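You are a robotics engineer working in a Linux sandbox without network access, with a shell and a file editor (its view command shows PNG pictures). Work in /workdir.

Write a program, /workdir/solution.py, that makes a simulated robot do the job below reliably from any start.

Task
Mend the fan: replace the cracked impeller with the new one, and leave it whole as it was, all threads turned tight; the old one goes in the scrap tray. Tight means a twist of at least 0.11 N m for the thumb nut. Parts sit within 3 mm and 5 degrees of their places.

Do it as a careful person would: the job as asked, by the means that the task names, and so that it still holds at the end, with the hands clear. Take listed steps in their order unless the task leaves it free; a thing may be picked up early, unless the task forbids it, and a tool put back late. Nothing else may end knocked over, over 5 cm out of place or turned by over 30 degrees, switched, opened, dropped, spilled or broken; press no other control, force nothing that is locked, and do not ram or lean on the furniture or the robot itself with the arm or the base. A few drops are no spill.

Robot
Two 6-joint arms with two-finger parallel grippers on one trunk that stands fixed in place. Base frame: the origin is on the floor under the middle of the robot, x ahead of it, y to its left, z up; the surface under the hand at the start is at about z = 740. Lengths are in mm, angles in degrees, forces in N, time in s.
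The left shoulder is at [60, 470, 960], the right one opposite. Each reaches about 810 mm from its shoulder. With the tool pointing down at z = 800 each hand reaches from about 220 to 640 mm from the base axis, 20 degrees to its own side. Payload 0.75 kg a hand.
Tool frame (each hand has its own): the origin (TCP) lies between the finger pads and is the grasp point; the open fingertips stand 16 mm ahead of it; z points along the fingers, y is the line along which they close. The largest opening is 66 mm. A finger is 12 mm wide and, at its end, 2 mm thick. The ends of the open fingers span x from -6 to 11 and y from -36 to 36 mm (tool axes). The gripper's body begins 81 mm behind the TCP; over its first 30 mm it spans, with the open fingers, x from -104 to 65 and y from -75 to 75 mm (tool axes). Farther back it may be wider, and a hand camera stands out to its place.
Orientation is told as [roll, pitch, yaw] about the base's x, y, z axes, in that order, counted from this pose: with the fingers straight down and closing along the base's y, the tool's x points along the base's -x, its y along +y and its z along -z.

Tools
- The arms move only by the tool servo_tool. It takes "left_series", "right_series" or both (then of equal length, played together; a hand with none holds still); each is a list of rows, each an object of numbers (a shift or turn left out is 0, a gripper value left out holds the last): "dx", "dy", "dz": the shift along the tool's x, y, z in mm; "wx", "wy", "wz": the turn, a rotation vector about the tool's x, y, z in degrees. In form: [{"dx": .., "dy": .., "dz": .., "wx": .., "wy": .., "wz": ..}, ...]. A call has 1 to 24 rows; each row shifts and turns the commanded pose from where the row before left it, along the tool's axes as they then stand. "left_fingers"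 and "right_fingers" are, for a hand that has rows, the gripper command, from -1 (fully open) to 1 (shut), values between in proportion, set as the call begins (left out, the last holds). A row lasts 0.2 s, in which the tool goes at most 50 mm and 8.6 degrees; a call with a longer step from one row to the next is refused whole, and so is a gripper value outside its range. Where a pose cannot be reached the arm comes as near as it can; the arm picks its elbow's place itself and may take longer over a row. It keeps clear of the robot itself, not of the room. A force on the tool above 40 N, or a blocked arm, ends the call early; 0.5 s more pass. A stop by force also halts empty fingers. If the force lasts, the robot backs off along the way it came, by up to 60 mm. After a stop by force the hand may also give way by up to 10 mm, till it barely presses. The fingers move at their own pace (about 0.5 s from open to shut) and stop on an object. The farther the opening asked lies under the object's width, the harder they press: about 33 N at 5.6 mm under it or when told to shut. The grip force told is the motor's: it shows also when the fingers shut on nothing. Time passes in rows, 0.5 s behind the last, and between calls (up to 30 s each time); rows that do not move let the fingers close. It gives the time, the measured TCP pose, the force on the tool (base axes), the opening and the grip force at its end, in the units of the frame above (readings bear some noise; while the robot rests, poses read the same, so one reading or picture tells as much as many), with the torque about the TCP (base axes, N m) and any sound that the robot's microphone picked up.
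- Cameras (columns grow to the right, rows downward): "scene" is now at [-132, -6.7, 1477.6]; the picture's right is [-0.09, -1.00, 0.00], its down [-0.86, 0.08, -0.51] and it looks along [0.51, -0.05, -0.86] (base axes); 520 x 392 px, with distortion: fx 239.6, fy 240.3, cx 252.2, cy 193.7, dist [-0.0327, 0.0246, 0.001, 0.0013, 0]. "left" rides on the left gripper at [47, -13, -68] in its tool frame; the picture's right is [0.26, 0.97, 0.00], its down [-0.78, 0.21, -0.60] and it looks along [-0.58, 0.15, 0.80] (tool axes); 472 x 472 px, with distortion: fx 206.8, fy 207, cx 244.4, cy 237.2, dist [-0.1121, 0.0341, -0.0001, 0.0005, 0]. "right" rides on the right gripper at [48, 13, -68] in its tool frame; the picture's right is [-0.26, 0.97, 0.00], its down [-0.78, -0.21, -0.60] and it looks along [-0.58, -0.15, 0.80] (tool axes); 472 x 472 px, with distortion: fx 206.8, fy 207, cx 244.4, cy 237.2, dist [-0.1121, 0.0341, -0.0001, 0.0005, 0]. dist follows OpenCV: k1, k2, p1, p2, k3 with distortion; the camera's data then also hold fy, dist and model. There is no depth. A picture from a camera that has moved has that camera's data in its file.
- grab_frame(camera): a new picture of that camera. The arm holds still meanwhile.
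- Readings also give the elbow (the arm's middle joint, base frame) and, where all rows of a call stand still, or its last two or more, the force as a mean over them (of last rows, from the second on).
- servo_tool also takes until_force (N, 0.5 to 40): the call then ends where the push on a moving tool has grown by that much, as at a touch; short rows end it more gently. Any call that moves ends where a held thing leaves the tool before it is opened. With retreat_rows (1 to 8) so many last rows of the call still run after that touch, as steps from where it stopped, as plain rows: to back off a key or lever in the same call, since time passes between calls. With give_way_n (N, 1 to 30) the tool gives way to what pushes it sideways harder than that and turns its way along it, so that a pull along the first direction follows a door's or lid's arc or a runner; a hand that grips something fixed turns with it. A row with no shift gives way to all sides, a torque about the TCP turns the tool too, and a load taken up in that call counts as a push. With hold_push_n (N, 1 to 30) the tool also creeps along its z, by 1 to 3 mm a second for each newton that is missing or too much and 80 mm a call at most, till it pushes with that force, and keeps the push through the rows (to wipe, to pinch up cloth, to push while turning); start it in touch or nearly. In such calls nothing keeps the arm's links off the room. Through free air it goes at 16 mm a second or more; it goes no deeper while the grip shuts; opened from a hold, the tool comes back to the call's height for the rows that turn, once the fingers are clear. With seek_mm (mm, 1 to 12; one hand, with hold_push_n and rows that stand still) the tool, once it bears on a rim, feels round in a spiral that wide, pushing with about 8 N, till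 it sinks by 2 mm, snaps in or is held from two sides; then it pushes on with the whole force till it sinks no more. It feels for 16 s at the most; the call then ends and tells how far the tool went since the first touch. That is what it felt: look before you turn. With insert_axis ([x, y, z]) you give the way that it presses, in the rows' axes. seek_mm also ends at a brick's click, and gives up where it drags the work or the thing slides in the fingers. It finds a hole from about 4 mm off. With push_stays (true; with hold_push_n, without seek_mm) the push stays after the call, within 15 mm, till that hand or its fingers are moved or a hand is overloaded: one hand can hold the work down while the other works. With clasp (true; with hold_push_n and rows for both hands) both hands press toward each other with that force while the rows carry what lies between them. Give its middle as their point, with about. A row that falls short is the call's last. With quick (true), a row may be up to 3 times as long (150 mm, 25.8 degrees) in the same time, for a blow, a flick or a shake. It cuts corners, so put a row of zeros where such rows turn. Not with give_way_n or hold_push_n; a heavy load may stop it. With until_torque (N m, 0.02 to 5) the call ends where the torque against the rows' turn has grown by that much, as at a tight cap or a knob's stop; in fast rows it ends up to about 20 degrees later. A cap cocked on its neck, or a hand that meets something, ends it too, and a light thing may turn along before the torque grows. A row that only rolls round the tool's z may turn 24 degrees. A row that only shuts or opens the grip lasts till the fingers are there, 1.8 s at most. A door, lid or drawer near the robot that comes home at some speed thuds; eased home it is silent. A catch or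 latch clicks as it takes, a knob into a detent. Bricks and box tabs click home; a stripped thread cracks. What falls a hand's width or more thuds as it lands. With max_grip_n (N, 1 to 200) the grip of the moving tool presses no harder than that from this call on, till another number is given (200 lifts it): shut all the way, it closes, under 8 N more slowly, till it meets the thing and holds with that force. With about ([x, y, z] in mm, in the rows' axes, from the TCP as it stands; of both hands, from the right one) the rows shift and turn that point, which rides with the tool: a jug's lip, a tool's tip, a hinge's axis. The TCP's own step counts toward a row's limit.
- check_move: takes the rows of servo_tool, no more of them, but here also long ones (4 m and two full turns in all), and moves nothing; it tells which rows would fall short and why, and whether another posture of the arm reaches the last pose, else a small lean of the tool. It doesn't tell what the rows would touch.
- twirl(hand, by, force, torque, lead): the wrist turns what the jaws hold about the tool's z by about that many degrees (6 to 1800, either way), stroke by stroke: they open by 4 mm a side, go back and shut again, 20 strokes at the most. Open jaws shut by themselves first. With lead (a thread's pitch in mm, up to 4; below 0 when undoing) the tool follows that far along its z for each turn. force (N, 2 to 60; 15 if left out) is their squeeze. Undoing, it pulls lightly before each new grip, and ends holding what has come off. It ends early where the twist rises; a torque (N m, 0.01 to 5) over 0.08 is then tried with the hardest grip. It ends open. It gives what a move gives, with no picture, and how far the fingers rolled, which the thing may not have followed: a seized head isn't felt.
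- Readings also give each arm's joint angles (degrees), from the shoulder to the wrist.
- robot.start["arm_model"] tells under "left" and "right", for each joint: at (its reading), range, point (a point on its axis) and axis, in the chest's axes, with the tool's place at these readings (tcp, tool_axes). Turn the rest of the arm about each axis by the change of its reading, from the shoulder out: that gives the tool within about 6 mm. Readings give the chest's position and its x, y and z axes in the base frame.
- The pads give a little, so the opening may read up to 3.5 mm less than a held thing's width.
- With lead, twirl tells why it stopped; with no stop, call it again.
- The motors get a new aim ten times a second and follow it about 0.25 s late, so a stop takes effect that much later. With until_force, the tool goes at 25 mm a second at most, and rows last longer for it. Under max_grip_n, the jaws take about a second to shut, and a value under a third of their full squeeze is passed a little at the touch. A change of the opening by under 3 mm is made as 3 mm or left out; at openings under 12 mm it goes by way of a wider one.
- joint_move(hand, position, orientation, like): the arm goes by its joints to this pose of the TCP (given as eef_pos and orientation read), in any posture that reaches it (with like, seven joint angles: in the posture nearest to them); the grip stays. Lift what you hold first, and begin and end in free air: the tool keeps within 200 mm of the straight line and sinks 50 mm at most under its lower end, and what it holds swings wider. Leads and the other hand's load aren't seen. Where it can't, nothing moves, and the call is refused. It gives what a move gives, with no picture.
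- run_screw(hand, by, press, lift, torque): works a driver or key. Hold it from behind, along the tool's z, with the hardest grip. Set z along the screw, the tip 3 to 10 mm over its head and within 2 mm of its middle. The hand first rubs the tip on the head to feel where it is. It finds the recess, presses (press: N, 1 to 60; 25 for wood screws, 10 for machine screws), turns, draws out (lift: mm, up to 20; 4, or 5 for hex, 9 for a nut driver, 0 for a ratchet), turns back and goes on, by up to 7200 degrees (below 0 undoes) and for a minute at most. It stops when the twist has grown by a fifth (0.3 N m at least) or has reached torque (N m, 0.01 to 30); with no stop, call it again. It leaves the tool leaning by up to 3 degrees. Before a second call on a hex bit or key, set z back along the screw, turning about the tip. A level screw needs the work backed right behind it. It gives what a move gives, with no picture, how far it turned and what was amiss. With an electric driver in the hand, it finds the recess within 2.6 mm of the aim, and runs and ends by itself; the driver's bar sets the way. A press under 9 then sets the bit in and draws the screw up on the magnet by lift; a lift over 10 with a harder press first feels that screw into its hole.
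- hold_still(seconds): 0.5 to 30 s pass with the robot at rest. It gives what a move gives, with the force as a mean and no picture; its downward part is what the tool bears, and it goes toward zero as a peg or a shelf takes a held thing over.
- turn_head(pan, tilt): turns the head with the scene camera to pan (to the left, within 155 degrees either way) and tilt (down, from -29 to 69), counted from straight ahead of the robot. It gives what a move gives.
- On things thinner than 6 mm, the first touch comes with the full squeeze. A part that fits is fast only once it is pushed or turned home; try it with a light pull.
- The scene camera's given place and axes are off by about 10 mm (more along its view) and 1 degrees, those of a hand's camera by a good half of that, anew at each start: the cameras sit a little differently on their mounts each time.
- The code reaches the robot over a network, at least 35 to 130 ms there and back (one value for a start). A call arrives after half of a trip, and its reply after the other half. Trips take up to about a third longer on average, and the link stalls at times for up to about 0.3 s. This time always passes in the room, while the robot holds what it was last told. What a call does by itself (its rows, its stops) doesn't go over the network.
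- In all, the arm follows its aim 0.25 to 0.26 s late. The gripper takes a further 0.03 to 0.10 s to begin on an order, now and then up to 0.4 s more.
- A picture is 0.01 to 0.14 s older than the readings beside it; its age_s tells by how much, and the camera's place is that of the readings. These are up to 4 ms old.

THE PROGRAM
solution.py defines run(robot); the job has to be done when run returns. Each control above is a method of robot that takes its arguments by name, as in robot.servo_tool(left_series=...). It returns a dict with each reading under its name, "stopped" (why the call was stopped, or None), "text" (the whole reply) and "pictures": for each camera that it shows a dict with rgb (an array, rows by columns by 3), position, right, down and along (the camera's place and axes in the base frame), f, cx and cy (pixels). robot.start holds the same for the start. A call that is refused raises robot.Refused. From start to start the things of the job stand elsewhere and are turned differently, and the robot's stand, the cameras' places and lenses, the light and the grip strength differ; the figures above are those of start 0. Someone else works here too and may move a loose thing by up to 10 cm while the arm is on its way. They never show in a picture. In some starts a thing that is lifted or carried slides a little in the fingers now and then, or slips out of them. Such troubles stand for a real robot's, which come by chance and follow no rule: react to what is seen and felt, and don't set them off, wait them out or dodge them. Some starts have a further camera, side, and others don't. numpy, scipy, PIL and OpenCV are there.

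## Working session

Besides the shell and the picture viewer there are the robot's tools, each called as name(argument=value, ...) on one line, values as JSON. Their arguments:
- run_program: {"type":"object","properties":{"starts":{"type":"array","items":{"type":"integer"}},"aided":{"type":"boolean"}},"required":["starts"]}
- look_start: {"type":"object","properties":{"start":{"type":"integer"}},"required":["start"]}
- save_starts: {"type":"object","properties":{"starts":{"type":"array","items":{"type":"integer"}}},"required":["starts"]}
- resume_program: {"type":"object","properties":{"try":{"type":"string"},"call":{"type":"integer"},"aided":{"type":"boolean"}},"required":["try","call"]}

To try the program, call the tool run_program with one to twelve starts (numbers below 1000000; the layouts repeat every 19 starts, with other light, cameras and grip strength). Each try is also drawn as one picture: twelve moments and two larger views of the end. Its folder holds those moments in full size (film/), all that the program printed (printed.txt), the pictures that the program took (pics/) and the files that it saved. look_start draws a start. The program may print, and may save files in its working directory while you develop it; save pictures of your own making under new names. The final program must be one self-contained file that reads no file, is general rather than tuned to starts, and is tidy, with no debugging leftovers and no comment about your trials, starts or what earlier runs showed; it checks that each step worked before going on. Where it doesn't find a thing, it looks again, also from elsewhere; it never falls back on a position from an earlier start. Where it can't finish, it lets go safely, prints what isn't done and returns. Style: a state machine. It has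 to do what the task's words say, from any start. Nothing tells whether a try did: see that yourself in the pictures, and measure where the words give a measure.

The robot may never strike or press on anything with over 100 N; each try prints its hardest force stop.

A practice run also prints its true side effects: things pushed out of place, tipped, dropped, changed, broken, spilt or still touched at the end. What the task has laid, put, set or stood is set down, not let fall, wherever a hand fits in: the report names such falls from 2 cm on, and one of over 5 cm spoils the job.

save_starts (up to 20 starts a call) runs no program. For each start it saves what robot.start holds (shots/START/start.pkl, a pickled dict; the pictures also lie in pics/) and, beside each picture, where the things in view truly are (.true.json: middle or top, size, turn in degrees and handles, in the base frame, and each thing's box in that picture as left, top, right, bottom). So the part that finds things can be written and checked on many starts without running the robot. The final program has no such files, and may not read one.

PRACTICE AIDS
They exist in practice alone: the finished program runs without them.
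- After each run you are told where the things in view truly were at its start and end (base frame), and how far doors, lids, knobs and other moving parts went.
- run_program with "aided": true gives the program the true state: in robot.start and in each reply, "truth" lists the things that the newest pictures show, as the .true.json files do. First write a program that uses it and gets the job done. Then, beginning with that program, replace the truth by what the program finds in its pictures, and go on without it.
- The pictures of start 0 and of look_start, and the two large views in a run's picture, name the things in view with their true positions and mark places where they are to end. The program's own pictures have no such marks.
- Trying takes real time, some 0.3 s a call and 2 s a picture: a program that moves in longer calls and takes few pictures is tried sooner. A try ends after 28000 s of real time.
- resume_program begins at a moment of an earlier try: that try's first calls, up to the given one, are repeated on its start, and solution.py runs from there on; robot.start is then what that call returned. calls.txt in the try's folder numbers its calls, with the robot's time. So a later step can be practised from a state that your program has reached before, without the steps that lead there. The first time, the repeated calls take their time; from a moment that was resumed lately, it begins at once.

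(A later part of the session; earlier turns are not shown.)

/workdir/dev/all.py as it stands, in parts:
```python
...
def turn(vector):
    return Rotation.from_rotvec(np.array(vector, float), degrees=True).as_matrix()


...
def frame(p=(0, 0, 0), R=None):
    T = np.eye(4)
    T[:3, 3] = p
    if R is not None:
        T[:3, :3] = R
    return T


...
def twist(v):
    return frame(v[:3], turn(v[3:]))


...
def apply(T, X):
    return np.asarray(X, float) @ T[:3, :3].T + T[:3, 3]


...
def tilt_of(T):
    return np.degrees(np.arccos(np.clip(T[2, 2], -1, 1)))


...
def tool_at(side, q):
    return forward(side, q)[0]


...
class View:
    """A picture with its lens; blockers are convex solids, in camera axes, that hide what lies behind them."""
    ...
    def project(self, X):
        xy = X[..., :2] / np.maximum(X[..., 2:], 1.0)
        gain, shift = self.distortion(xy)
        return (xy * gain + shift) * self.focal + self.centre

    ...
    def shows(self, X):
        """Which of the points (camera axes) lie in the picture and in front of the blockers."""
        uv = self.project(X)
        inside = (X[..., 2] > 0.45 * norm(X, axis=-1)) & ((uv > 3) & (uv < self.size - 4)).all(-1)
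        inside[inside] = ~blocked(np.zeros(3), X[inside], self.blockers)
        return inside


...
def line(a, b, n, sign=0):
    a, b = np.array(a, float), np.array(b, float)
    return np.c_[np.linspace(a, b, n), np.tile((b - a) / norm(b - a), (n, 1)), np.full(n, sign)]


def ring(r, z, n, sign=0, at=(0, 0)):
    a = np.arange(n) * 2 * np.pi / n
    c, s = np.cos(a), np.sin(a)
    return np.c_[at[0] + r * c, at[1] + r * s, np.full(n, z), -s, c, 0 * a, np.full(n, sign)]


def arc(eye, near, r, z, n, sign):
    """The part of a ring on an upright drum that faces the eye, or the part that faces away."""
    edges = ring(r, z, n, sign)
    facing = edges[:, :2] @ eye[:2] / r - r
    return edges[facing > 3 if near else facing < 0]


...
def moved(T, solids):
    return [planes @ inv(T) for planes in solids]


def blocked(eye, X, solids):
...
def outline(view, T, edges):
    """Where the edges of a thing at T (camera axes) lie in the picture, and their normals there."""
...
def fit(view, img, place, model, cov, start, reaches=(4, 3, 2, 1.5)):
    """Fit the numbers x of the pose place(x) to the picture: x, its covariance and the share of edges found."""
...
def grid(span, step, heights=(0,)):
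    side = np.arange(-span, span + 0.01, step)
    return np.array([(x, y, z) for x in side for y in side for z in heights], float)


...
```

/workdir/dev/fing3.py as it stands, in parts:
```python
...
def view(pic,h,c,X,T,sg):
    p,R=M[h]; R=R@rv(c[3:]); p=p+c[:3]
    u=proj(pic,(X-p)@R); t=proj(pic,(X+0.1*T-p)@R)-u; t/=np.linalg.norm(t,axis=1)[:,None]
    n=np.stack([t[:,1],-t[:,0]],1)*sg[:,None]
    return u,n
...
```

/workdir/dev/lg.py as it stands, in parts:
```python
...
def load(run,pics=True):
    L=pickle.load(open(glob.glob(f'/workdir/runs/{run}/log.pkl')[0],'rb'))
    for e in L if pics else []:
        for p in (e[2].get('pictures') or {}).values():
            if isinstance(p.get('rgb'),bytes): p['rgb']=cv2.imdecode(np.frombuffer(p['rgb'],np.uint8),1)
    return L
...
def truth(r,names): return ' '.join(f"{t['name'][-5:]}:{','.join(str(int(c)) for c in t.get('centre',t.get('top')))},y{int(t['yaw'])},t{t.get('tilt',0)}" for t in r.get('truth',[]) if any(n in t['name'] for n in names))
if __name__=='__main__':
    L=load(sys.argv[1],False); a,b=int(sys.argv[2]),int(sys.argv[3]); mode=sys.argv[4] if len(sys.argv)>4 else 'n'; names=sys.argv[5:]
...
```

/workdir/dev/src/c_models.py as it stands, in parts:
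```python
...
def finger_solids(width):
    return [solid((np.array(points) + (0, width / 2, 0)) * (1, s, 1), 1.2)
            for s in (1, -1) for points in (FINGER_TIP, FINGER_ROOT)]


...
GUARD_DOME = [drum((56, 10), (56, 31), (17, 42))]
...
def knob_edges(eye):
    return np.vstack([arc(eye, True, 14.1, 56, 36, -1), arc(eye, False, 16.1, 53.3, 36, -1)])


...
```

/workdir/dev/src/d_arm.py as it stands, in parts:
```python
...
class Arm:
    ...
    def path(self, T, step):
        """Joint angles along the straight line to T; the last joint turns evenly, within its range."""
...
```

run_program(starts=[78,80,81,82,83,84,85,86,87,88,89,90], aided=true)

```text
start 78: the program ran to its end; ended at 707 s after 378 calls; force stops 0; side effects: none; picture: runs/025_start78/film.png
truly, at the start (base frame, mm): fan housing middle [406.0, -72.0, 768.0], turned -103.0 degrees; new impeller middle [605.0, -328.0, 756.0], turned -45.0 degrees; thumb nut middle [406.0, -72.0, 797.0], turned -103.0 degrees; fan guard middle [406.0, -72.0, 801.0], turned -103.0 degrees; cracked impeller middle [406.0, -74.0, 774.0], turned -103.0 degrees; fan scrap top [441.0, 309.0, 744.0], turned -59.0 degrees; scrap tray middle [441.0, 309.0, 752.0], turned -59.0 degrees
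truly, at the end (base frame, mm): fan housing middle [405.0, -74.0, 768.0], turned -103.0 degrees; new impeller middle [406.0, -74.0, 774.0], turned -24.0 degrees; thumb nut middle [374.0, -103.0, 761.0], turned 9.0 degrees; fan guard middle [447.0, -168.0, 790.0], turned -109.0 degrees; cracked impeller middle [394.0, -67.0, 808.0], turned -103.0 degrees; fan scrap top [441.0, 309.0, 744.0], turned -59.0 degrees; scrap tray middle [441.0, 309.0, 752.0], turned -59.0 degrees; leaflet middle [835.0, -36.0, 873.0], turned -97.0 degrees
real 846 calls 378 cpu 15

start 80: the program ran to its end; ended at 774 s after 411 calls; force stops 0; side effects: none; picture: runs/025_start80/film.png
truly, at the start (base frame, mm): fan housing middle [495.0, -95.0, 768.0], turned -83.0 degrees; new impeller middle [547.0, -339.0, 756.0], turned -74.0 degrees; fan guard middle [495.0, -95.0, 801.0], turned -83.0 degrees; cracked impeller middle [495.0, -96.0, 774.0], turned -83.0 degrees; fan scrap top [447.0, 286.0, 744.0], turned -86.0 degrees; scrap tray middle [447.0, 286.0, 752.0], turned -86.0 degrees
truly, at the end (base frame, mm): fan housing middle [411.0, -64.0, 768.0], turned -83.0 degrees; new impeller middle [412.0, -64.0, 774.0], turned -41.0 degrees; thumb nut middle [381.0, -161.0, 755.0], turned -174.0 degrees; fan guard middle [396.0, -100.0, 798.0], turned -94.0 degrees; cracked impeller middle [426.0, 7.0, 789.0], turned -72.0 degrees; fan scrap top [447.0, 286.0, 744.0], turned -86.0 degrees; scrap tray middle [447.0, 286.0, 752.0], turned -86.0 degrees
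real 949 calls 411 cpu 23

start 81: the program ran to its end; ended at 598 s after 322 calls; force stops 1, the hardest at 40 N; side effects: none; picture: runs/025_start81/film.png
truly, at the start (base frame, mm): fan housing middle [443.0, 14.0, 768.0], turned -87.0 degrees; new impeller middle [565.0, -234.0, 756.0], turned 121.0 degrees; thumb nut middle [443.0, 14.0, 797.0], turned -87.0 degrees; fan guard middle [443.0, 14.0, 801.0], turned -87.0 degrees; cracked impeller middle [444.0, 13.0, 774.0], turned -87.0 degrees; fan scrap top [575.0, 282.0, 744.0], turned -123.0 degrees; scrap tray middle [575.0, 282.0, 752.0], turned -123.0 degrees
truly, at the end (base frame, mm): fan housing middle [408.0, -64.0, 768.0], turned -86.0 degrees; new impeller middle [407.0, -63.0, 774.0], turned 146.0 degrees; thumb nut middle [566.0, -296.0, 747.0], turned 43.0 degrees; fan guard middle [399.0, -291.0, 768.0], turned -108.0 degrees; cracked impeller middle [583.0, 279.0, 760.0], turned -48.0 degrees; fan scrap top [575.0, 282.0, 744.0], turned -123.0 degrees; scrap tray middle [575.0, 282.0, 752.0], turned -123.0 degrees
x the thumb nut is not where it was
real 748 calls 322 cpu 14

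start 82: the program ran to its end; ended at 640 s after 348 calls; force stops 0; side effects: none; picture: runs/025_start82/film.png
truly, at the start (base frame, mm): fan housing middle [468.0, 29.0, 768.0], turned -112.0 degrees; new impeller middle [575.0, -251.0, 756.0], turned -108.0 degrees; thumb nut middle [468.0, 29.0, 797.0], turned -112.0 degrees; fan guard middle [468.0, 29.0, 801.0], turned -112.0 degrees; cracked impeller middle [468.0, 28.0, 774.0], turned -112.0 degrees; fan scrap top [604.0, 289.0, 744.0], turned -104.0 degrees; scrap tray middle [604.0, 289.0, 752.0], turned -104.0 degrees
truly, at the end (base frame, mm): fan housing middle [404.0, -60.0, 768.0], turned -96.0 degrees; new impeller middle [436.0, -64.0, 788.0], turned -84.0 degrees; thumb nut middle [404.0, -60.0, 802.0], turned 57.0 degrees; fan guard middle [389.0, -288.0, 768.0], turned -117.0 degrees; cracked impeller middle [327.0, 2.0, 772.0], turned -73.0 degrees; fan scrap top [604.0, 289.0, 744.0], turned -104.0 degrees; scrap tray middle [604.0, 289.0, 752.0], turned -104.0 degrees
real 797 calls 348 cpu 15

start 83: the program ran to its end; ended at 517 s after 276 calls; force stops 1, the hardest at 40 N; side effects: none; picture: runs/025_start83/film.png
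truly, at the start (base frame, mm): fan housing middle [387.0, -54.0, 768.0], turned -92.0 degrees; new impeller middle [433.0, -250.0, 756.0], turned 77.0 degrees; thumb nut middle [387.0, -54.0, 797.0], turned -92.0 degrees; fan guard middle [387.0, -54.0, 801.0], turned -92.0 degrees; cracked impeller middle [387.0, -55.0, 774.0], turned -92.0 degrees; fan scrap top [334.0, 189.0, 744.0], turned -53.0 degrees; scrap tray middle [334.0, 189.0, 752.0], turned -53.0 degrees
truly, at the end (base frame, mm): fan housing middle [387.0, -52.0, 768.0], turned -92.0 degrees; new impeller middle [425.0, -50.0, 788.0], turned 67.0 degrees; thumb nut middle [392.0, -378.0, 747.0], turned 18.0 degrees; fan guard middle [327.0, -37.0, 792.0], turned -87.0 degrees; cracked impeller middle [330.0, 176.0, 760.0], turned -80.0 degrees; fan scrap top [334.0, 189.0, 744.0], turned -53.0 degrees; scrap tray middle [334.0, 189.0, 752.0], turned -53.0 degrees
real 628 calls 276 cpu 15

start 84: the program ran to its end; ended at 713 s after 388 calls; force stops 0; side effects: none; picture: runs/025_start84/film.png
truly, at the start (base frame, mm): fan housing middle [438.0, -104.0, 768.0], turned -89.0 degrees; new impeller middle [582.0, -300.0, 756.0], turned -105.0 degrees; thumb nut middle [438.0, -104.0, 797.0], turned -89.0 degrees; fan guard middle [438.0, -104.0, 801.0], turned -89.0 degrees; cracked impeller middle [438.0, -106.0, 774.0], turned -89.0 degrees; fan scrap top [429.0, 329.0, 744.0], turned -110.0 degrees; scrap tray middle [429.0, 329.0, 752.0], turned -110.0 degrees
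truly, at the end (base frame, mm): fan housing middle [411.0, -57.0, 768.0], turned -89.0 degrees; new impeller middle [412.0, -58.0, 774.0], turned -69.0 degrees; thumb nut middle [322.0, -87.0, 747.0], turned 73.0 degrees; fan guard middle [412.0, -58.0, 802.0], turned -90.0 degrees; cracked impeller middle [426.0, 318.0, 760.0], turned -46.0 degrees; fan scrap top [429.0, 329.0, 744.0], turned -110.0 degrees; scrap tray middle [429.0, 329.0, 752.0], turned -110.0 degrees; leaflet middle [804.0, -104.0, 873.0], turned -77.0 degrees
real 874 calls 388 cpu 19

start 85: the program ran to its end; ended at 771 s after 411 calls; force stops 0; side effects: none; picture: runs/025_start85/film.png
truly, at the start (base frame, mm): fan housing middle [455.0, 49.0, 768.0], turned -98.0 degrees; new impeller middle [500.0, -195.0, 756.0], turned -177.0 degrees; thumb nut middle [455.0, 49.0, 797.0], turned -98.0 degrees; fan guard middle [455.0, 49.0, 801.0], turned -98.0 degrees; cracked impeller middle [455.0, 47.0, 774.0], turned -98.0 degrees; fan scrap top [640.0, 318.0, 744.0], turned -67.0 degrees; scrap tray middle [640.0, 318.0, 752.0], turned -67.0 degrees
truly, at the end (base frame, mm): fan housing middle [397.0, -54.0, 768.0], turned -96.0 degrees; new impeller middle [396.0, -55.0, 774.0], turned -154.0 degrees; thumb nut middle [355.0, -48.0, 773.0], turned -31.0 degrees; fan guard middle [328.0, -6.0, 790.0], turned -87.0 degrees; cracked impeller middle [645.0, 316.0, 760.0], turned -54.0 degrees; fan scrap top [640.0, 318.0, 744.0], turned -67.0 degrees; scrap tray middle [640.0, 318.0, 752.0], turned -67.0 degrees
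real 898 calls 411 cpu 18

start 86: the program ran to its end; ended at 720 s after 396 calls; force stops 1, the hardest at 40 N; side effects: none; picture: runs/025_start86/film.png
truly, at the start (base frame, mm): fan housing middle [500.0, -101.0, 768.0], turned -141.0 degrees; new impeller middle [677.0, -335.0, 756.0], turned 38.0 degrees; fan guard middle [500.0, -101.0, 801.0], turned -141.0 degrees; cracked impeller middle [499.0, -102.0, 774.0], turned -141.0 degrees; fan scrap top [550.0, 296.0, 744.0], turned -79.0 degrees; scrap tray middle [550.0, 296.0, 752.0], turned -79.0 degrees
truly, at the end (base frame, mm): fan housing middle [415.0, -63.0, 768.0], turned -99.0 degrees; new impeller middle [415.0, -62.0, 774.0], turned 71.0 degrees; thumb nut middle [398.0, -102.0, 761.0], turned 128.0 degrees; fan guard middle [466.0, -71.0, 793.0], turned -100.0 degrees; cracked impeller middle [554.0, 293.0, 760.0], turned -62.0 degrees; fan scrap top [550.0, 296.0, 744.0], turned -79.0 degrees; scrap tray middle [550.0, 296.0, 752.0], turned -79.0 degrees
real 861 calls 396 cpu 18

start 87: the program ran to its end; ended at 609 s after 330 calls; force stops 0; side effects: none; picture: runs/025_start87/film.png
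truly, at the start (base frame, mm): fan housing middle [400.0, -93.0, 768.0], turned -115.0 degrees; new impeller middle [437.0, -385.0, 756.0], turned 4.0 degrees; thumb nut middle [400.0, -93.0, 797.0], turned -115.0 degrees; fan guard middle [400.0, -93.0, 801.0], turned -115.0 degrees; cracked impeller middle [400.0, -94.0, 774.0], turned -115.0 degrees; fan scrap top [563.0, 350.0, 744.0], turned -92.0 degrees
truly, at the end (base frame, mm): fan housing middle [379.0, -69.0, 768.0], turned -100.0 degrees; new impeller middle [341.0, -27.0, 794.0], turned 19.0 degrees; thumb nut middle [356.0, -264.0, 747.0], turned 20.0 degrees; fan guard middle [394.0, -98.0, 798.0], turned -103.0 degrees; cracked impeller middle [567.0, 353.0, 760.0], turned -51.0 degrees; fan scrap top [563.0, 350.0, 744.0], turned -92.0 degrees; scrap tray middle [563.0, 350.0, 752.0], turned -92.0 degrees; leaflet middle [826.0, -187.0, 873.0], turned -90.0 degrees
real 775 calls 330 cpu 19

start 88: the program ran to its end; ended at 707 s after 385 calls; force stops 0; side effects: none; picture: runs/025_start88/film.png
truly, at the start (base frame, mm): fan housing middle [374.0, -190.0, 768.0], turned -81.0 degrees; new impeller middle [568.0, -211.0, 756.0], turned -98.0 degrees; thumb nut middle [374.0, -190.0, 797.0], turned -81.0 degrees; fan guard middle [374.0, -190.0, 801.0], turned -81.0 degrees; cracked impeller middle [374.0, -192.0, 774.0], turned -81.0 degrees; fan scrap top [548.0, 204.0, 744.0], turned -72.0 degrees; scrap tray middle [548.0, 204.0, 752.0], turned -72.0 degrees
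truly, at the end (base frame, mm): fan housing middle [374.0, -78.0, 768.0], turned -88.0 degrees; new impeller middle [375.0, -79.0, 774.0], turned -70.0 degrees; thumb nut middle [333.0, -85.0, 771.0], turned -119.0 degrees; fan guard middle [374.0, -78.0, 802.0], turned -86.0 degrees; cracked impeller middle [545.0, 198.0, 760.0], turned -52.0 degrees; fan scrap top [548.0, 204.0, 744.0], turned -72.0 degrees; scrap tray middle [548.0, 204.0, 752.0], turned -72.0 degrees; leaflet middle [813.0, -152.0, 873.0], turned -84.0 degrees
real 859 calls 385 cpu 18

start 89: the program ran to its end; ended at 830 s after 434 calls; force stops 0; side effects: none; picture: runs/025_start89/film.png
truly, at the start (base frame, mm): fan housing middle [439.0, 70.0, 768.0], turned -30.0 degrees; new impeller middle [431.0, -270.0, 756.0], turned -119.0 degrees; thumb nut middle [439.0, 70.0, 797.0], turned -30.0 degrees; fan guard middle [439.0, 70.0, 801.0], turned -30.0 degrees; cracked impeller middle [441.0, 70.0, 774.0], turned -30.0 degrees; fan scrap top [333.0, 370.0, 744.0], turned -119.0 degrees; scrap tray middle [333.0, 370.0, 752.0], turned -119.0 degrees
truly, at the end (base frame, mm): fan housing middle [398.0, -112.0, 768.0], turned -31.0 degrees; new impeller middle [397.0, -113.0, 774.0], turned -101.0 degrees; thumb nut middle [398.0, -112.0, 802.0], turned 118.0 degrees; fan guard middle [398.0, -113.0, 802.0], turned -24.0 degrees; cracked impeller middle [369.0, -42.0, 795.0], turned -10.0 degrees; fan scrap top [334.0, 370.0, 744.0], turned -119.0 degrees
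scrap_old: the fingers landed on something at the cracked impeller
   at call 221
real 964 calls 434 cpu 22

start 90: the program ran to its end; ended at 641 s after 351 calls; force stops 1, the hardest at 40 N; side effects: none; picture: runs/025_start90/film.png
truly, at the start (base frame, mm): fan housing middle [454.0, -349.0, 768.0], turned -154.0 degrees; new impeller middle [693.0, -312.0, 756.0], turned 90.0 degrees; thumb nut middle [454.0, -349.0, 797.0], turned -154.0 degrees; fan guard middle [454.0, -349.0, 801.0], turned -154.0 degrees; cracked impeller middle [452.0, -349.0, 774.0], turned -154.0 degrees; fan scrap top [602.0, 185.0, 744.0], turned -85.0 degrees; scrap tray middle [602.0, 185.0, 752.0], turned -85.0 degrees
truly, at the end (base frame, mm): fan housing middle [392.0, -90.0, 768.0], turned 157.0 degrees; new impeller middle [412.0, -59.0, 788.0], turned 116.0 degrees; thumb nut middle [425.0, -99.0, 760.0], turned 96.0 degrees; fan guard middle [393.0, -295.0, 768.0], turned 136.0 degrees; cracked impeller middle [606.0, 182.0, 760.0], turned 176.0 degrees; fan scrap top [602.0, 185.0, 744.0], turned -85.0 degrees; scrap tray middle [602.0, 185.0, 752.0], turned -85.0 degrees
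real 764 calls 351 cpu 15
```

```bash
cd /workdir/dev; python3 sm.py 025 | cut -c1-330; python3 lg.py 025_start89 205 224 a cracked | cut -c1-220;  cat > ds.py <<'EOF'
from lg import *
import os
TN={'thumb nut':'thumb nut','guard':'fan guard','new impeller':'new impeller','cracked impeller':'cracked impeller'}
def samples(run='025'):
    out=[]
    for d in sorted(glob.glob(f'/workdir/runs/{run}_start*')):
        L=load(os.path.basename(d)); cur=None
        for i,(name,kw,r,nt) in enumerate(L):
            N={}
            for n in nt.get('n',[]): N.update(n)
            if 'dropped' in N: cur=dict(id=d[-2:]+N['dropped'][0].split()[-1][0],name=N['dropped'][0],r=N['dropped'][1],guess=N['dropped'][2],views=[],shares=[],calls=[],truth=None); out.append(cur)
            if 'sample' in N:
                v=View(r['pictures'][N['side']]); v.blockers=moved(inv(N['mount']),finger_solids(N['width'])); v.cam=N['cam']; v.raw=tool_at(N['side'],N['q']+N['offset'])@N['mount']
                cur['views'].append(v); cur['shares'].append(N['share']); cur['calls'].append(i); cur['fan']=N['fan']
                t={x['name']:x for x in r['truth']}
                cur['truth']=t.get(TN[cur['name']],cur['truth']); cur['housing']=t['fan housing']
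    return [s for s in out if len(s['views'])==3]
if __name__=='__main__':
    S=samples(); ims={}
    for s in S:
        t=s['truth']; rel=np.subtract(t['centre'],s['housing']['centre'])[:2] if t else np.zeros(2)
        print(s['id'],s['name'][:3],f"r{s['r']:.0f}>{norm(rel):.0f}",'moved',round(norm(np.subtract(t['centre'][:2],s['guess'][:2,3]))) if t else None,'z',t and t['centre'][2]-740,'tilt',t and t.get('tilt',0),np.round(s['shares'],2).tolist())
        im=(255*(s['views'][1].rgb/255)**.75).astype(np.uint8)[:300,70:400].copy(); cv2.putText(im,s['id'],(3,18),0,.6,(255,255,0),2); ims.setdefault('n' if 'nut' in s['name'] else 'o',[]).append(im)
    for k,l in ims.items():
        c=5 if k=='o' else 4
        while len(l)%c: l.append(l[0]*0)
        cv2.imwrite(f'/tmp/{k}.png',np.vstack([np.hstack(l[i:i+c]) for i in range(0,len(l),c)])[...,::-1])
EOF
python3 ds.py
```

```text
025_start78 |look_arou@0 |bring_fan@7 |pull_guar@9 pull12 [56:pop] pull3 |undo_nut@74 r3.3 |scrap_old@180 |fit_new@228 ins44.7 dn18.7 LOW 360:fan0.47
025_start80 |look_arou@0 |bring_fan@6 |pull_guar@42 pull13 [85:pop] pull2 |undo_nut@103 r3.3 |scrap_old@217 |fit_new@261 ins43.7 dn17.9 LOW 393:fan0.46 408:fan0.54
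025_start81 |look_arou@0 |bring_fan@6 |pull_guar@52 pull21 [98:pop] STOP98l |undo_nut@116 r1.0 r2.3 |scrap_old@235 |fit_new@283 LOW 305:slid[ 0.7  0.5  1.9 -0.   0.2 -0. ] 322:thu0.27 322:thu0.41
025_start82 |look_arou@0 |bring_fan@6 |pull_guar@45 pull17 [80:pop] pull3 |undo_nut@100 r1.0 r3.5 |scrap_old@206 |fit_new@255 LOW
025_start83 |look_arou@0 |bring_fan@7 |pull_guar@9 pull17 [45:pop] STOP45l |undo_nut@63 r7.9 |scrap_old@179 |fit_new@220 LOW
025_start84 |look_arou@0 |bring_fan@7 |pull_guar@48 pull7 [84:pop] pull2 |undo_nut@103 r1.4 r4.2 |scrap_old@222 |fit_new@272 ins43.4 dn18.9 LOW
025_start85 |look_arou@0 |bring_fan@7 |pull_guar@79 pull14 [120:pop] pull4 |undo_nut@135 r0.6 r2.9 |scrap_old@238 |fit_new@289 ins44.0 dn18.8 LOW 317:slid[-0.3  0.1 -2.6 -0.3  0.7  0. ] 401:slid[ 0.1 -0.3 -3.9 -0.3 -0.1 -1.7]
025_start86 |look_arou@0 |bring_fan@7 |pull_guar@53 pull14 [90:pop] STOP90l |undo_nut@108 r0.9 r3.1 |scrap_old@213 |fit_new@260 ins39.3 dn18.9 LOW 92:g0.53
025_start87 |look_arou@0 |bring_fan@7 |pull_guar@42 pull10 [78:pop] pull6 |undo_nut@97 r0.3 r4.7 |scrap_old@211 |fit_new@266 LOW
025_start88 |look_arou@0 |bring_fan@7 |pull_guar@45 pull20 [87:pop] pull2 |undo_nut@104 r0.8 r5.4 |scrap_old@211 |fit_new@259 ins44.4 dn18.3 LOW
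025_start89 |look_arou@0 |bring_fan@7 |pull_guar@40 pull17 [75:pop] pull2 |undo_nut@94 r0.0 r3.6 |scrap_old@198 !!221:the fingers landed on something at the cracked imp |scrap_old@225 |fit_new@275 ins47.0 dn17.9 LOW 416:fan0.13 416:fan0.43 429:fan0.17 431:fan0.15 433:fan0.17
025_start90 |look_arou@0 |bring_fan@7 |pull_guar@40 pull20 [81:pop] STOP81l |undo_nut@100 r0.4 r2.7 |scrap_old@202 |fit_new@247 LOW
205 l16 F[ 1.  -0.3  1. ] w0.0 goal=(336.8 382.4 930.5 y162.4) pose=(335.4 380.3 932.3 y162.6)   eller:387,-58,774,y-32,t0
206 l4 [339.1 368.4 935.7] F[-0.9  0.2 -0.8] w66.0    eller:387,-58,774,y-32,t0
207 L spot=(scrap tray 0.97 (325.0 381.0 740.0 y60.0)) eller:387,-58,774,y-32,t0
208 l23 F[0.1 0.3 0.2] w66.0 goal=(381.6 -50.8 889.6 y121.7) pose=(382.1 -50.5 881.3 y121.3)   eller:387,-58,774,y-32,t0
209 L spot=(fan 0.90 (406.0 -60.0 740.0 y150.0)) share=1.00 obj=(388.6 -50.1 740.0 y-31.4) eller:387,-58,774,y-32,t0
210 l10 F[-0.5  1.7 -1.1] w66.0 goal=(388.2 -49.5 827.7 y122.3) pose=(388.4 -47.4 825.6 y122.6)   eller:387,-58,774,y-32,t0
211 l4 [383.6 -59.  835.7] F[-2.2  4.5  0.2] w45.8    eller:387,-58,774,y-32,t0
212 L share=0.98 obj=(388.4 -50.3 740.0 y-31.5) eller:387,-58,774,y-32,t0
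213 l7 F[-2.8  5.1 -0.1] w45.8 goal=(388.0 -49.6 811.7 y122.2) pose=(389.7 -48.5 814.2 y122.3)   eller:387,-58,774,y-32,t0
214 l6 F[-2.   4.1 -0.8] w45.8 goal=(388.0 -49.6 811.7 y122.2) pose=(388.4 -47.3 811.7 y122.3)   eller:387,-58,774,y-32,t0
215 l6 F[ 3.4 -5.8 -0.2] w45.8 resync=(left [ 7.7  1.6  9.5 -0.2  1.7 -0.1]) goal=(388.0 -49.6 811.7 y122.2) pose=(387.8 -48.6 805.0 y122.4)   eller:387,-58,774,y-32,t0
216 l6 F[ 4.1 -7.3 -0.2] w45.8 goal=(388.0 -49.6 811.7 y122.2) pose=(389.3 -51.4 812.1 y122.3)   eller:387,-58,774,y-32,t0
217 l6 F[-0.1  0.2 -1.4] w45.8 goal=(388.0 -49.6 811.7 y122.2) pose=(389.5 -51.5 814.7 y122.4)   eller:387,-58,774,y-32,t0
218 l6 F[ 0.   0.4 -0.7] w45.8 goal=(388.0 -49.6 811.7 y122.2) pose=(388.5 -50.6 813.1 y122.5)   eller:387,-58,774,y-32,t0
219 l6 F[ 3.2 -3.8  0.7] w45.8 goal=(388.0 -49.6 807.1 y122.2) pose=(389.8 -52.9 814.6 y122.4)   eller:387,-58,774,y-32,t0
220 l6 F[ 3.4 -4.1 -0.3] w45.8 goal=(388.0 -49.6 807.1 y122.2) pose=(389.3 -52.4 812.0 y122.3)   eller:387,-58,774,y-32,t0
221 l6 F[ 0.7 -1.7  0.5] w45.8 goal=(388.0 -49.6 807.1 y122.2) pose=(389.6 -52.5 814.4 y122.3) trouble=the fingers landed on something at the cracked impeller   eller:387,-58,774,y-32,t0
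222 l3 [384.9 -64.3 824.3] F[ 1.8 -1.7  0.1] w45.8    eller:387,-58,774,y-32,t0
223 l4 [385.2 -64.5 824.6] F[ 0.3 -0.8 -0.4] w64.0    eller:387,-58,774,y-32,t0
224 l3 [386.9 -66.8 828.1] F[ 2.6 -3.5  0. ] w64.0    eller:387,-58,774,y-32,t0
78n thu r27>42 moved 20 z 31.0 tilt 28 [1.0, 0.99, 0.99]
78g gua r87>103 moved 17 z 50.0 tilt 23 [0.75, 0.88, 0.72]
78i cra r3>13 moved 13 z 68.0 tilt 28 [0.78, 0.72, 0.76]
80n thu r80>96 moved 29 z 15.0 tilt 180 [0.93, 0.97, 0.92]
80g gua r2>0 moved 7 z 62.0 tilt 0 [0.77, 0.8, 0.69]
80i cra r1>73 moved 65 z 49.0 tilt 46 [0.71, 0.54, 0.74]
81i new r1>1 moved 1 z 34.0 tilt 0 [1.0, 1.0, 0.95]
82i new r7>32 moved 19 z 48.0 tilt 24 [0.87, 0.86, 0.87]
82n thu r1>0 moved 2 z 62.0 tilt 0 [0.86, 0.85, 0.86]
82i cra r55>99 moved 49 z 32.0 tilt 28 [0.76, 0.73, 0.72]
83i new r34>37 moved 10 z 48.0 tilt 26 [0.9, 0.84, 0.86]
83g gua r48>62 moved 34 z 52.0 tilt 25 [0.78, 0.77, 0.75]
84n thu r99>94 moved 9 z 7.0 tilt 0 [0.98, 0.99, 0.97]
84g gua r1>1 moved 4 z 62.0 tilt 0 [0.87, 0.78, 0.79]
85n thu r30>42 moved 14 z 33.0 tilt 117 [1.0, 1.0, 0.98]
85g gua r82>84 moved 1 z 50.0 tilt 23 [0.87, 0.89, 0.87]
86n thu r47>43 moved 34 z 21.0 tilt 125 [1.0, 1.0, 1.0]
86g gua r8>52 moved 42 z 53.0 tilt 27 [0.89, 0.85, 0.88]
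87i new r2>10 moved 12 z 64.0 tilt 40 [0.97, 0.98, 0.88]
87g gua r17>33 moved 15 z 58.0 tilt 23 [0.74, 0.72, 0.76]
88n thu r52>42 moved 38 z 31.0 tilt 157 [0.97, 0.98, 0.99]
88g gua r0>0 moved 4 z 62.0 tilt 0 [0.79, 0.79, 0.78]
89n thu r2>0 moved 6 z 62.0 tilt 0 [1.0, 1.0, 0.96]
89g gua r2>0 moved 9 z 62.0 tilt 0 [0.76, 0.8, 0.75]
89i cra r2>76 moved 13 z 55.0 tilt 48 [0.17, 0.15, 0.17]
90n thu r0>33 moved 30 z 20.0 tilt 90 [1.0, 0.99, 0.99]
90i new r47>37 moved 10 z 48.0 tilt 25 [0.85, 0.86, 0.91]
```

View /tmp/n.png

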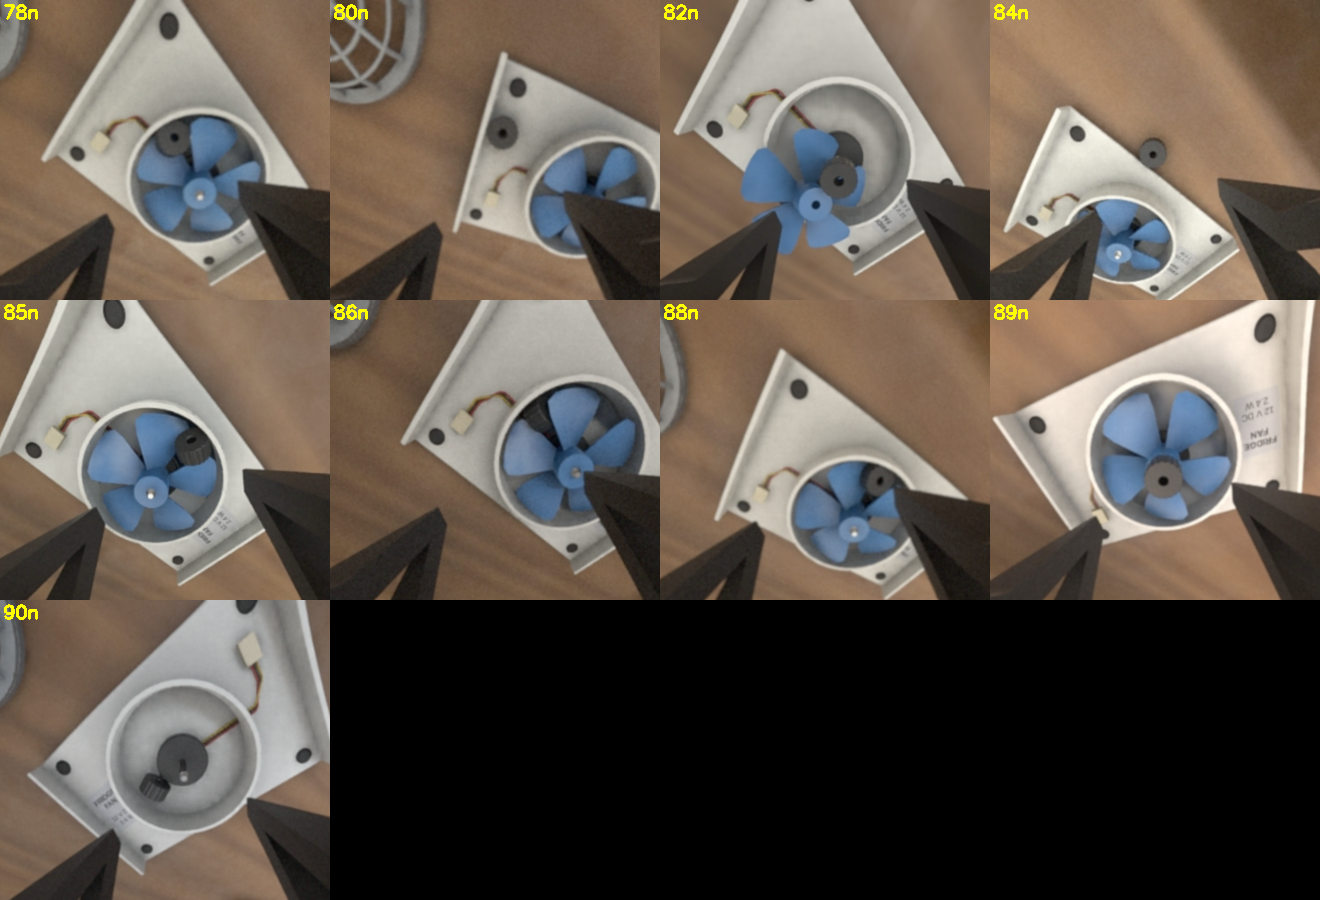

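View /tmp/o.png

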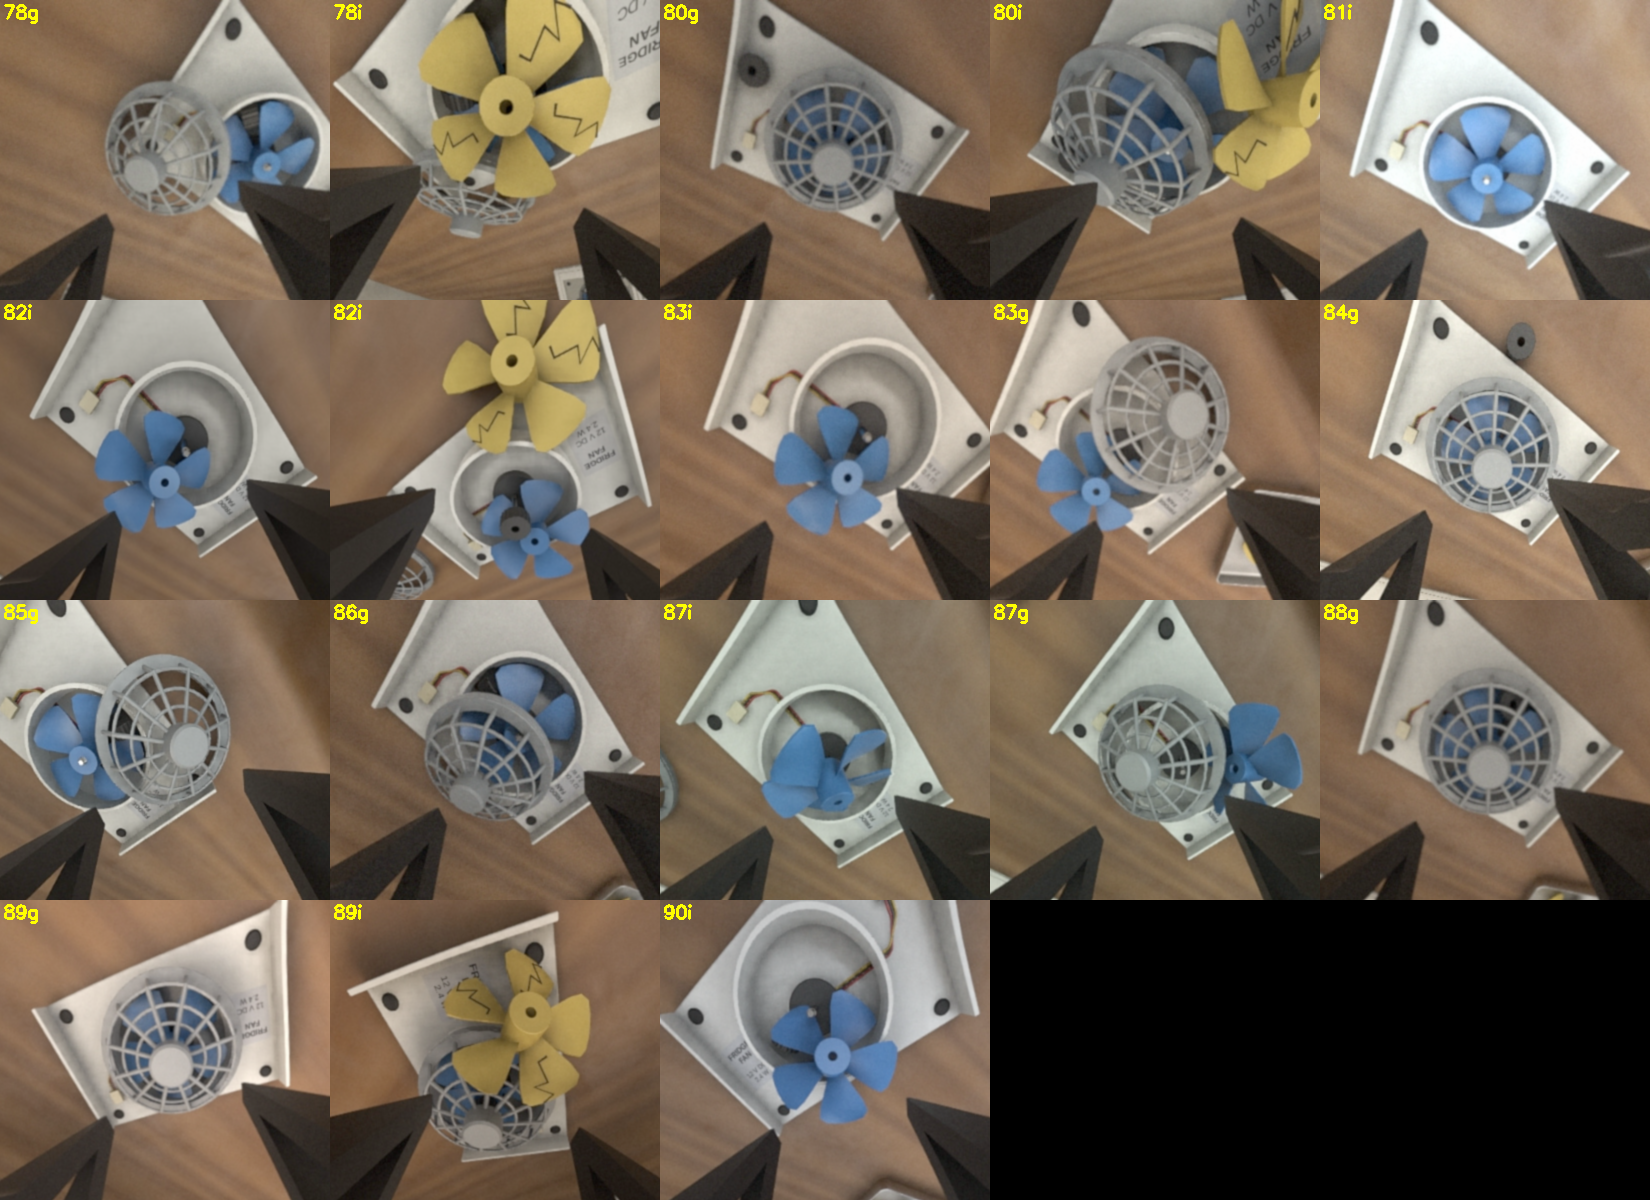

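```bash
cd /workdir/dev; cat > loc.py <<'EOF'
from ds import *
import time
def search2(view, img, T, model, shifts, gap=2.0, cap=15.0):
    edges = model(inv(T)[:3, 3])
    edges = edges[view.shows(apply(T, edges[:, :3]))]
    X, _, normal = outline(view, T, edges)
    uv = view.project((X[None] + (shifts @ T[:3, :3].T)[:, None]).astype(np.float32)).astype(np.float32)
    n=(gap*normal).astype(np.float32)
    if len(edges)==0: return -1,np.eye(4)
    S=lambda uv: np.vstack([cv2.remap(img,uv[i:i+30000],None,cv2.INTER_LINEAR,borderMode=cv2.BORDER_REPLICATE) for i in range(0,len(uv),30000)])
    step = S(uv + n) - S(uv - n)
    step = np.clip(np.where(edges[:, 6] == 0, 0.3 * abs(step), step * edges[:, 6]), -cap, cap)
    score = step.sum(1) / max(len(edges), 1)
    return score.max(), frame(shifts[score.argmax()])
FLIP=frame((0,0,14),turn((180,0,0)))
def tumbled_nut_edges(eye):
    if eye[2] < 7:
        e = tumbled_nut_edges(apply(FLIP, eye)); return np.c_[apply(FLIP, e[:, :3]), e[:, 3:6] @ FLIP[:3, :3], e[:, 6]]
    v = 12.5 * np.array([-eye[1], eye[0]]) / norm(eye[:2])
    n = int(6 * norm(eye[:2]) / norm(eye))
    return np.vstack([ring(3.2, 14, int(4+10*eye[2]/norm(eye)), 1), arc(eye, False, 12.5, 13.6, 24, 1), arc(eye, True, 12.4, 0.4, 24, 1), line((*v, 2), (*v, 12), n, 1), line((*-v, 12), (*-v, 2), n, 1)])
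def guard_round(eye):
    far = arc(eye, False, 63.8, 10, 30, 0); far = far[~blocked(eye, far[:, :3], GUARD_DOME)]
    return np.vstack([knob_edges(eye), far, arc(eye, True, 63.6, 0, 30, 0)])
SPEC={'thumb nut':(tumbled_nut_edges,'brightest',7,90,np.arange(7,64,11)),'guard':(guard_round,'blue',56,40,np.arange(56,100,11)),'new impeller':(hub_edges,'blue',32,60,np.arange(32,90,11)),'cracked impeller':(hub_edges,'red',32,60,np.arange(32,90,11))}
def directions(most,step=22):
    out=[]
    for t in np.linspace(0,most,int(round(most/step))+1):
        n=max(1,int(round((180 if t==90 else 360)*np.sin(np.radians(t))/step)))
        out+=[turn((0,0,a))@turn((0,t,0)) for a in np.arange(n)*(180 if t==90 else 360)/n]
    return out
def candidates(s,span=70):
    model,shade,mid,most,hs=SPEC[s['name']]; C=[]
    for k,v in enumerate(s['views']):
        img=np.ascontiguousarray(v.shade(shade))
        for R in directions(most):
            P=frame(s['guess'][:3,3]+(0,0,hs.mean()),R)@frame((0,0,-mid))
            sc,d=search2(v,img,inv(v.raw)@P,model,grid(span,2.0,hs-hs.mean())@R)
            C.append((sc,k,P@d))
    return sorted(C,key=lambda c:-c[0])
def refine(s,k,P):
    model,shade,mid,most,hs=SPEC[s['name']]; M=frame((0,0,mid)); V=s['views'][k:]+s['views'][:k]
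    for reaches in ((4,3,2),(3,2,1.5),(2,1.5)):
        cov=np.diag([4,4,4,12,12,.01])**2; shares=[]
        for v in V:
            x,cov,sh=fit(v,v.shade(shade),lambda x:inv(v.raw)@P@M@twist(x)@inv(M),model,cov,np.zeros(6),reaches)
            P=P@M@twist(x)@inv(M); shares.append(sh)
    return shares,P
def err(s,P):
    t=s['truth']; top={'thumb nut':14,'guard':56}.get(s['name'],32); c=apply(P,(0,0,top/2))
    d=(c-s['fan'][:3,3])-(np.array(t['centre'])-np.r_[s['housing']['centre'][:2],740]); tt=t.get('tilt',0); tl=tilt_of(P)
    if s['name']=='thumb nut': tt=min(tt,180-tt); tl=min(tl,180-tl)
    return d,tl-tt
if __name__=='__main__':
    S=samples(); A={}
    for j,s in enumerate(S):
        if j%2!=int(sys.argv[1]): continue
        t0=time.time(); C=candidates(s); t1=time.time(); A[j]=C
        R=[(*refine(s,k,P),i) for i,(sc,k,P) in enumerate(C[:12])]
        R.sort(key=lambda r:-np.mean(r[0])); sh,P,i=R[0]; d,dt=err(s,P)
        wrong=[np.mean(r[0]) for r in R if norm(err(s,r[1])[0])>8]
        print(s['id'],f'{t1-t0:.0f}+{time.time()-t1:.0f}s rank{i}',np.round(sh,2).tolist(),d,f'{dt:.0f}','wrong',round(max(wrong,default=0),2),flush=True)
    pickle.dump(A,open(f'/tmp/c{sys.argv[1]}.pkl','wb'))
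EOF
(python3 loc.py 0 > /tmp/l0 & python3 loc.py 1 > /tmp/l1; wait); cat /tmp/l0 /tmp/l1 | sort -k1.3,1.3 -s
```

```text
80g 5+0s rank9 [0.85, 0.37, 0.31] [-0.7 -1.1 -0.1] 1 wrong 0.35
78g 5+0s rank0 [0.66, 0.29, 0.24] [ 1.9 -1.5  2.7] -7 wrong 0.37
83g 5+0s rank6 [0.65, 0.36, 0.43] [ 95.6 -16.4 -24.8] -20 wrong 0.48
84g 5+0s rank0 [0.65, 0.38, 0.41] [-1.3 -0.5  4.3] 4 wrong 0.41
85g 5+0s rank1 [0.55, 0.39, 0.32] [-1.7 -1.6  2.2] -4 wrong 0.4
86g 6+1s rank4 [0.64, 0.5, 0.64] [ 2.5 -3.6 -2.1] -11 wrong 0.46
87g 5+0s rank6 [0.76, 0.35, 0.14] [ 17.2 -15.3  12. ] 21 wrong 0.42
88g 5+0s rank2 [0.87, 0.39, 0.24] [ 0.5 -0.8 -1. ] 0 wrong 0.44
89g 5+0s rank0 [0.91, 0.31, 0.47] [ 1.2 -0.9 -0.6] 1 wrong 0.39
78i 13+0s rank1 [1.0, 0.56, 0.25] [ 0.1  1.5 -1.3] -1 wrong 0.36
81i 13+0s rank6 [0.84, 0.71, 0.8] [ 1.4 -0.7 -0.2] 1 wrong 0.59
83i 13+0s rank1 [1.0, 0.88, 0.94] [-1.1 -2.  -1.9] -4 wrong 0.53
87i 13+0s rank0 [0.94, 0.81, 0.29] [ 0.1 -0.5 -3.2] -7 wrong 0.47
89i 14+0s rank5 [0.94, 0.9, 0.83] [ 19.1 -53.1  -6.4] -4 wrong 0.89
90i 14+0s rank9 [0.98, 0.85, 0.96] [-0.4 -1.  -1.8] -2 wrong 0.37
80i 13+0s rank1 [0.65, 0.24, 0.35] [ 17.  -20.  -33.8] -25 wrong 0.41
82i 13+0s rank0 [1.0, 0.92, 1.0] [ 0.2 -0.7 -1.8] -2 wrong 0.5
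82i 13+0s rank1 [1.0, 0.8, 1.0] [-0.6  3.3 -3.4] -3 wrong 0.56
78n 13+1s rank0 [0.78, 0.27, 0.3] [ 0.3 -0.4  0.6] -0 wrong 0.34
82n 14+1s rank7 [0.82, 0.66, 0.35] [ 1.  -0.5 -0.3] 9 wrong 0.25
84n 15+1s rank6 [0.74, 0.7, 0.15] [0.7 1.3 2.7] 13 wrong 0.37
85n 15+1s rank1 [0.67, 0.1, 0.57] [ 3.2 -0.4  5.2] 1 wrong 0.4
86n 14+1s rank8 [0.62, 0.45, 0.38] [-33.3  44.8  -8.8] 24 wrong 0.49
88n 14+1s rank2 [0.69, 0.26, 0.2] [ 0.8  1.5 -1. ] -4 wrong 0.35
89n 14+1s rank10 [0.93, 0.3, 0.38] [ 0.1 -0.6 -0.9] 2 wrong 0.33
80n 13+1s rank5 [1.0, 0.88, 0.82] [ 0.3 -1.  -3.4] 1 wrong 0.39
90n 14+1s rank1 [0.9, 0.78, 0.15] [ 1.5  1.3 -2.6] -2 wrong 0.43
```

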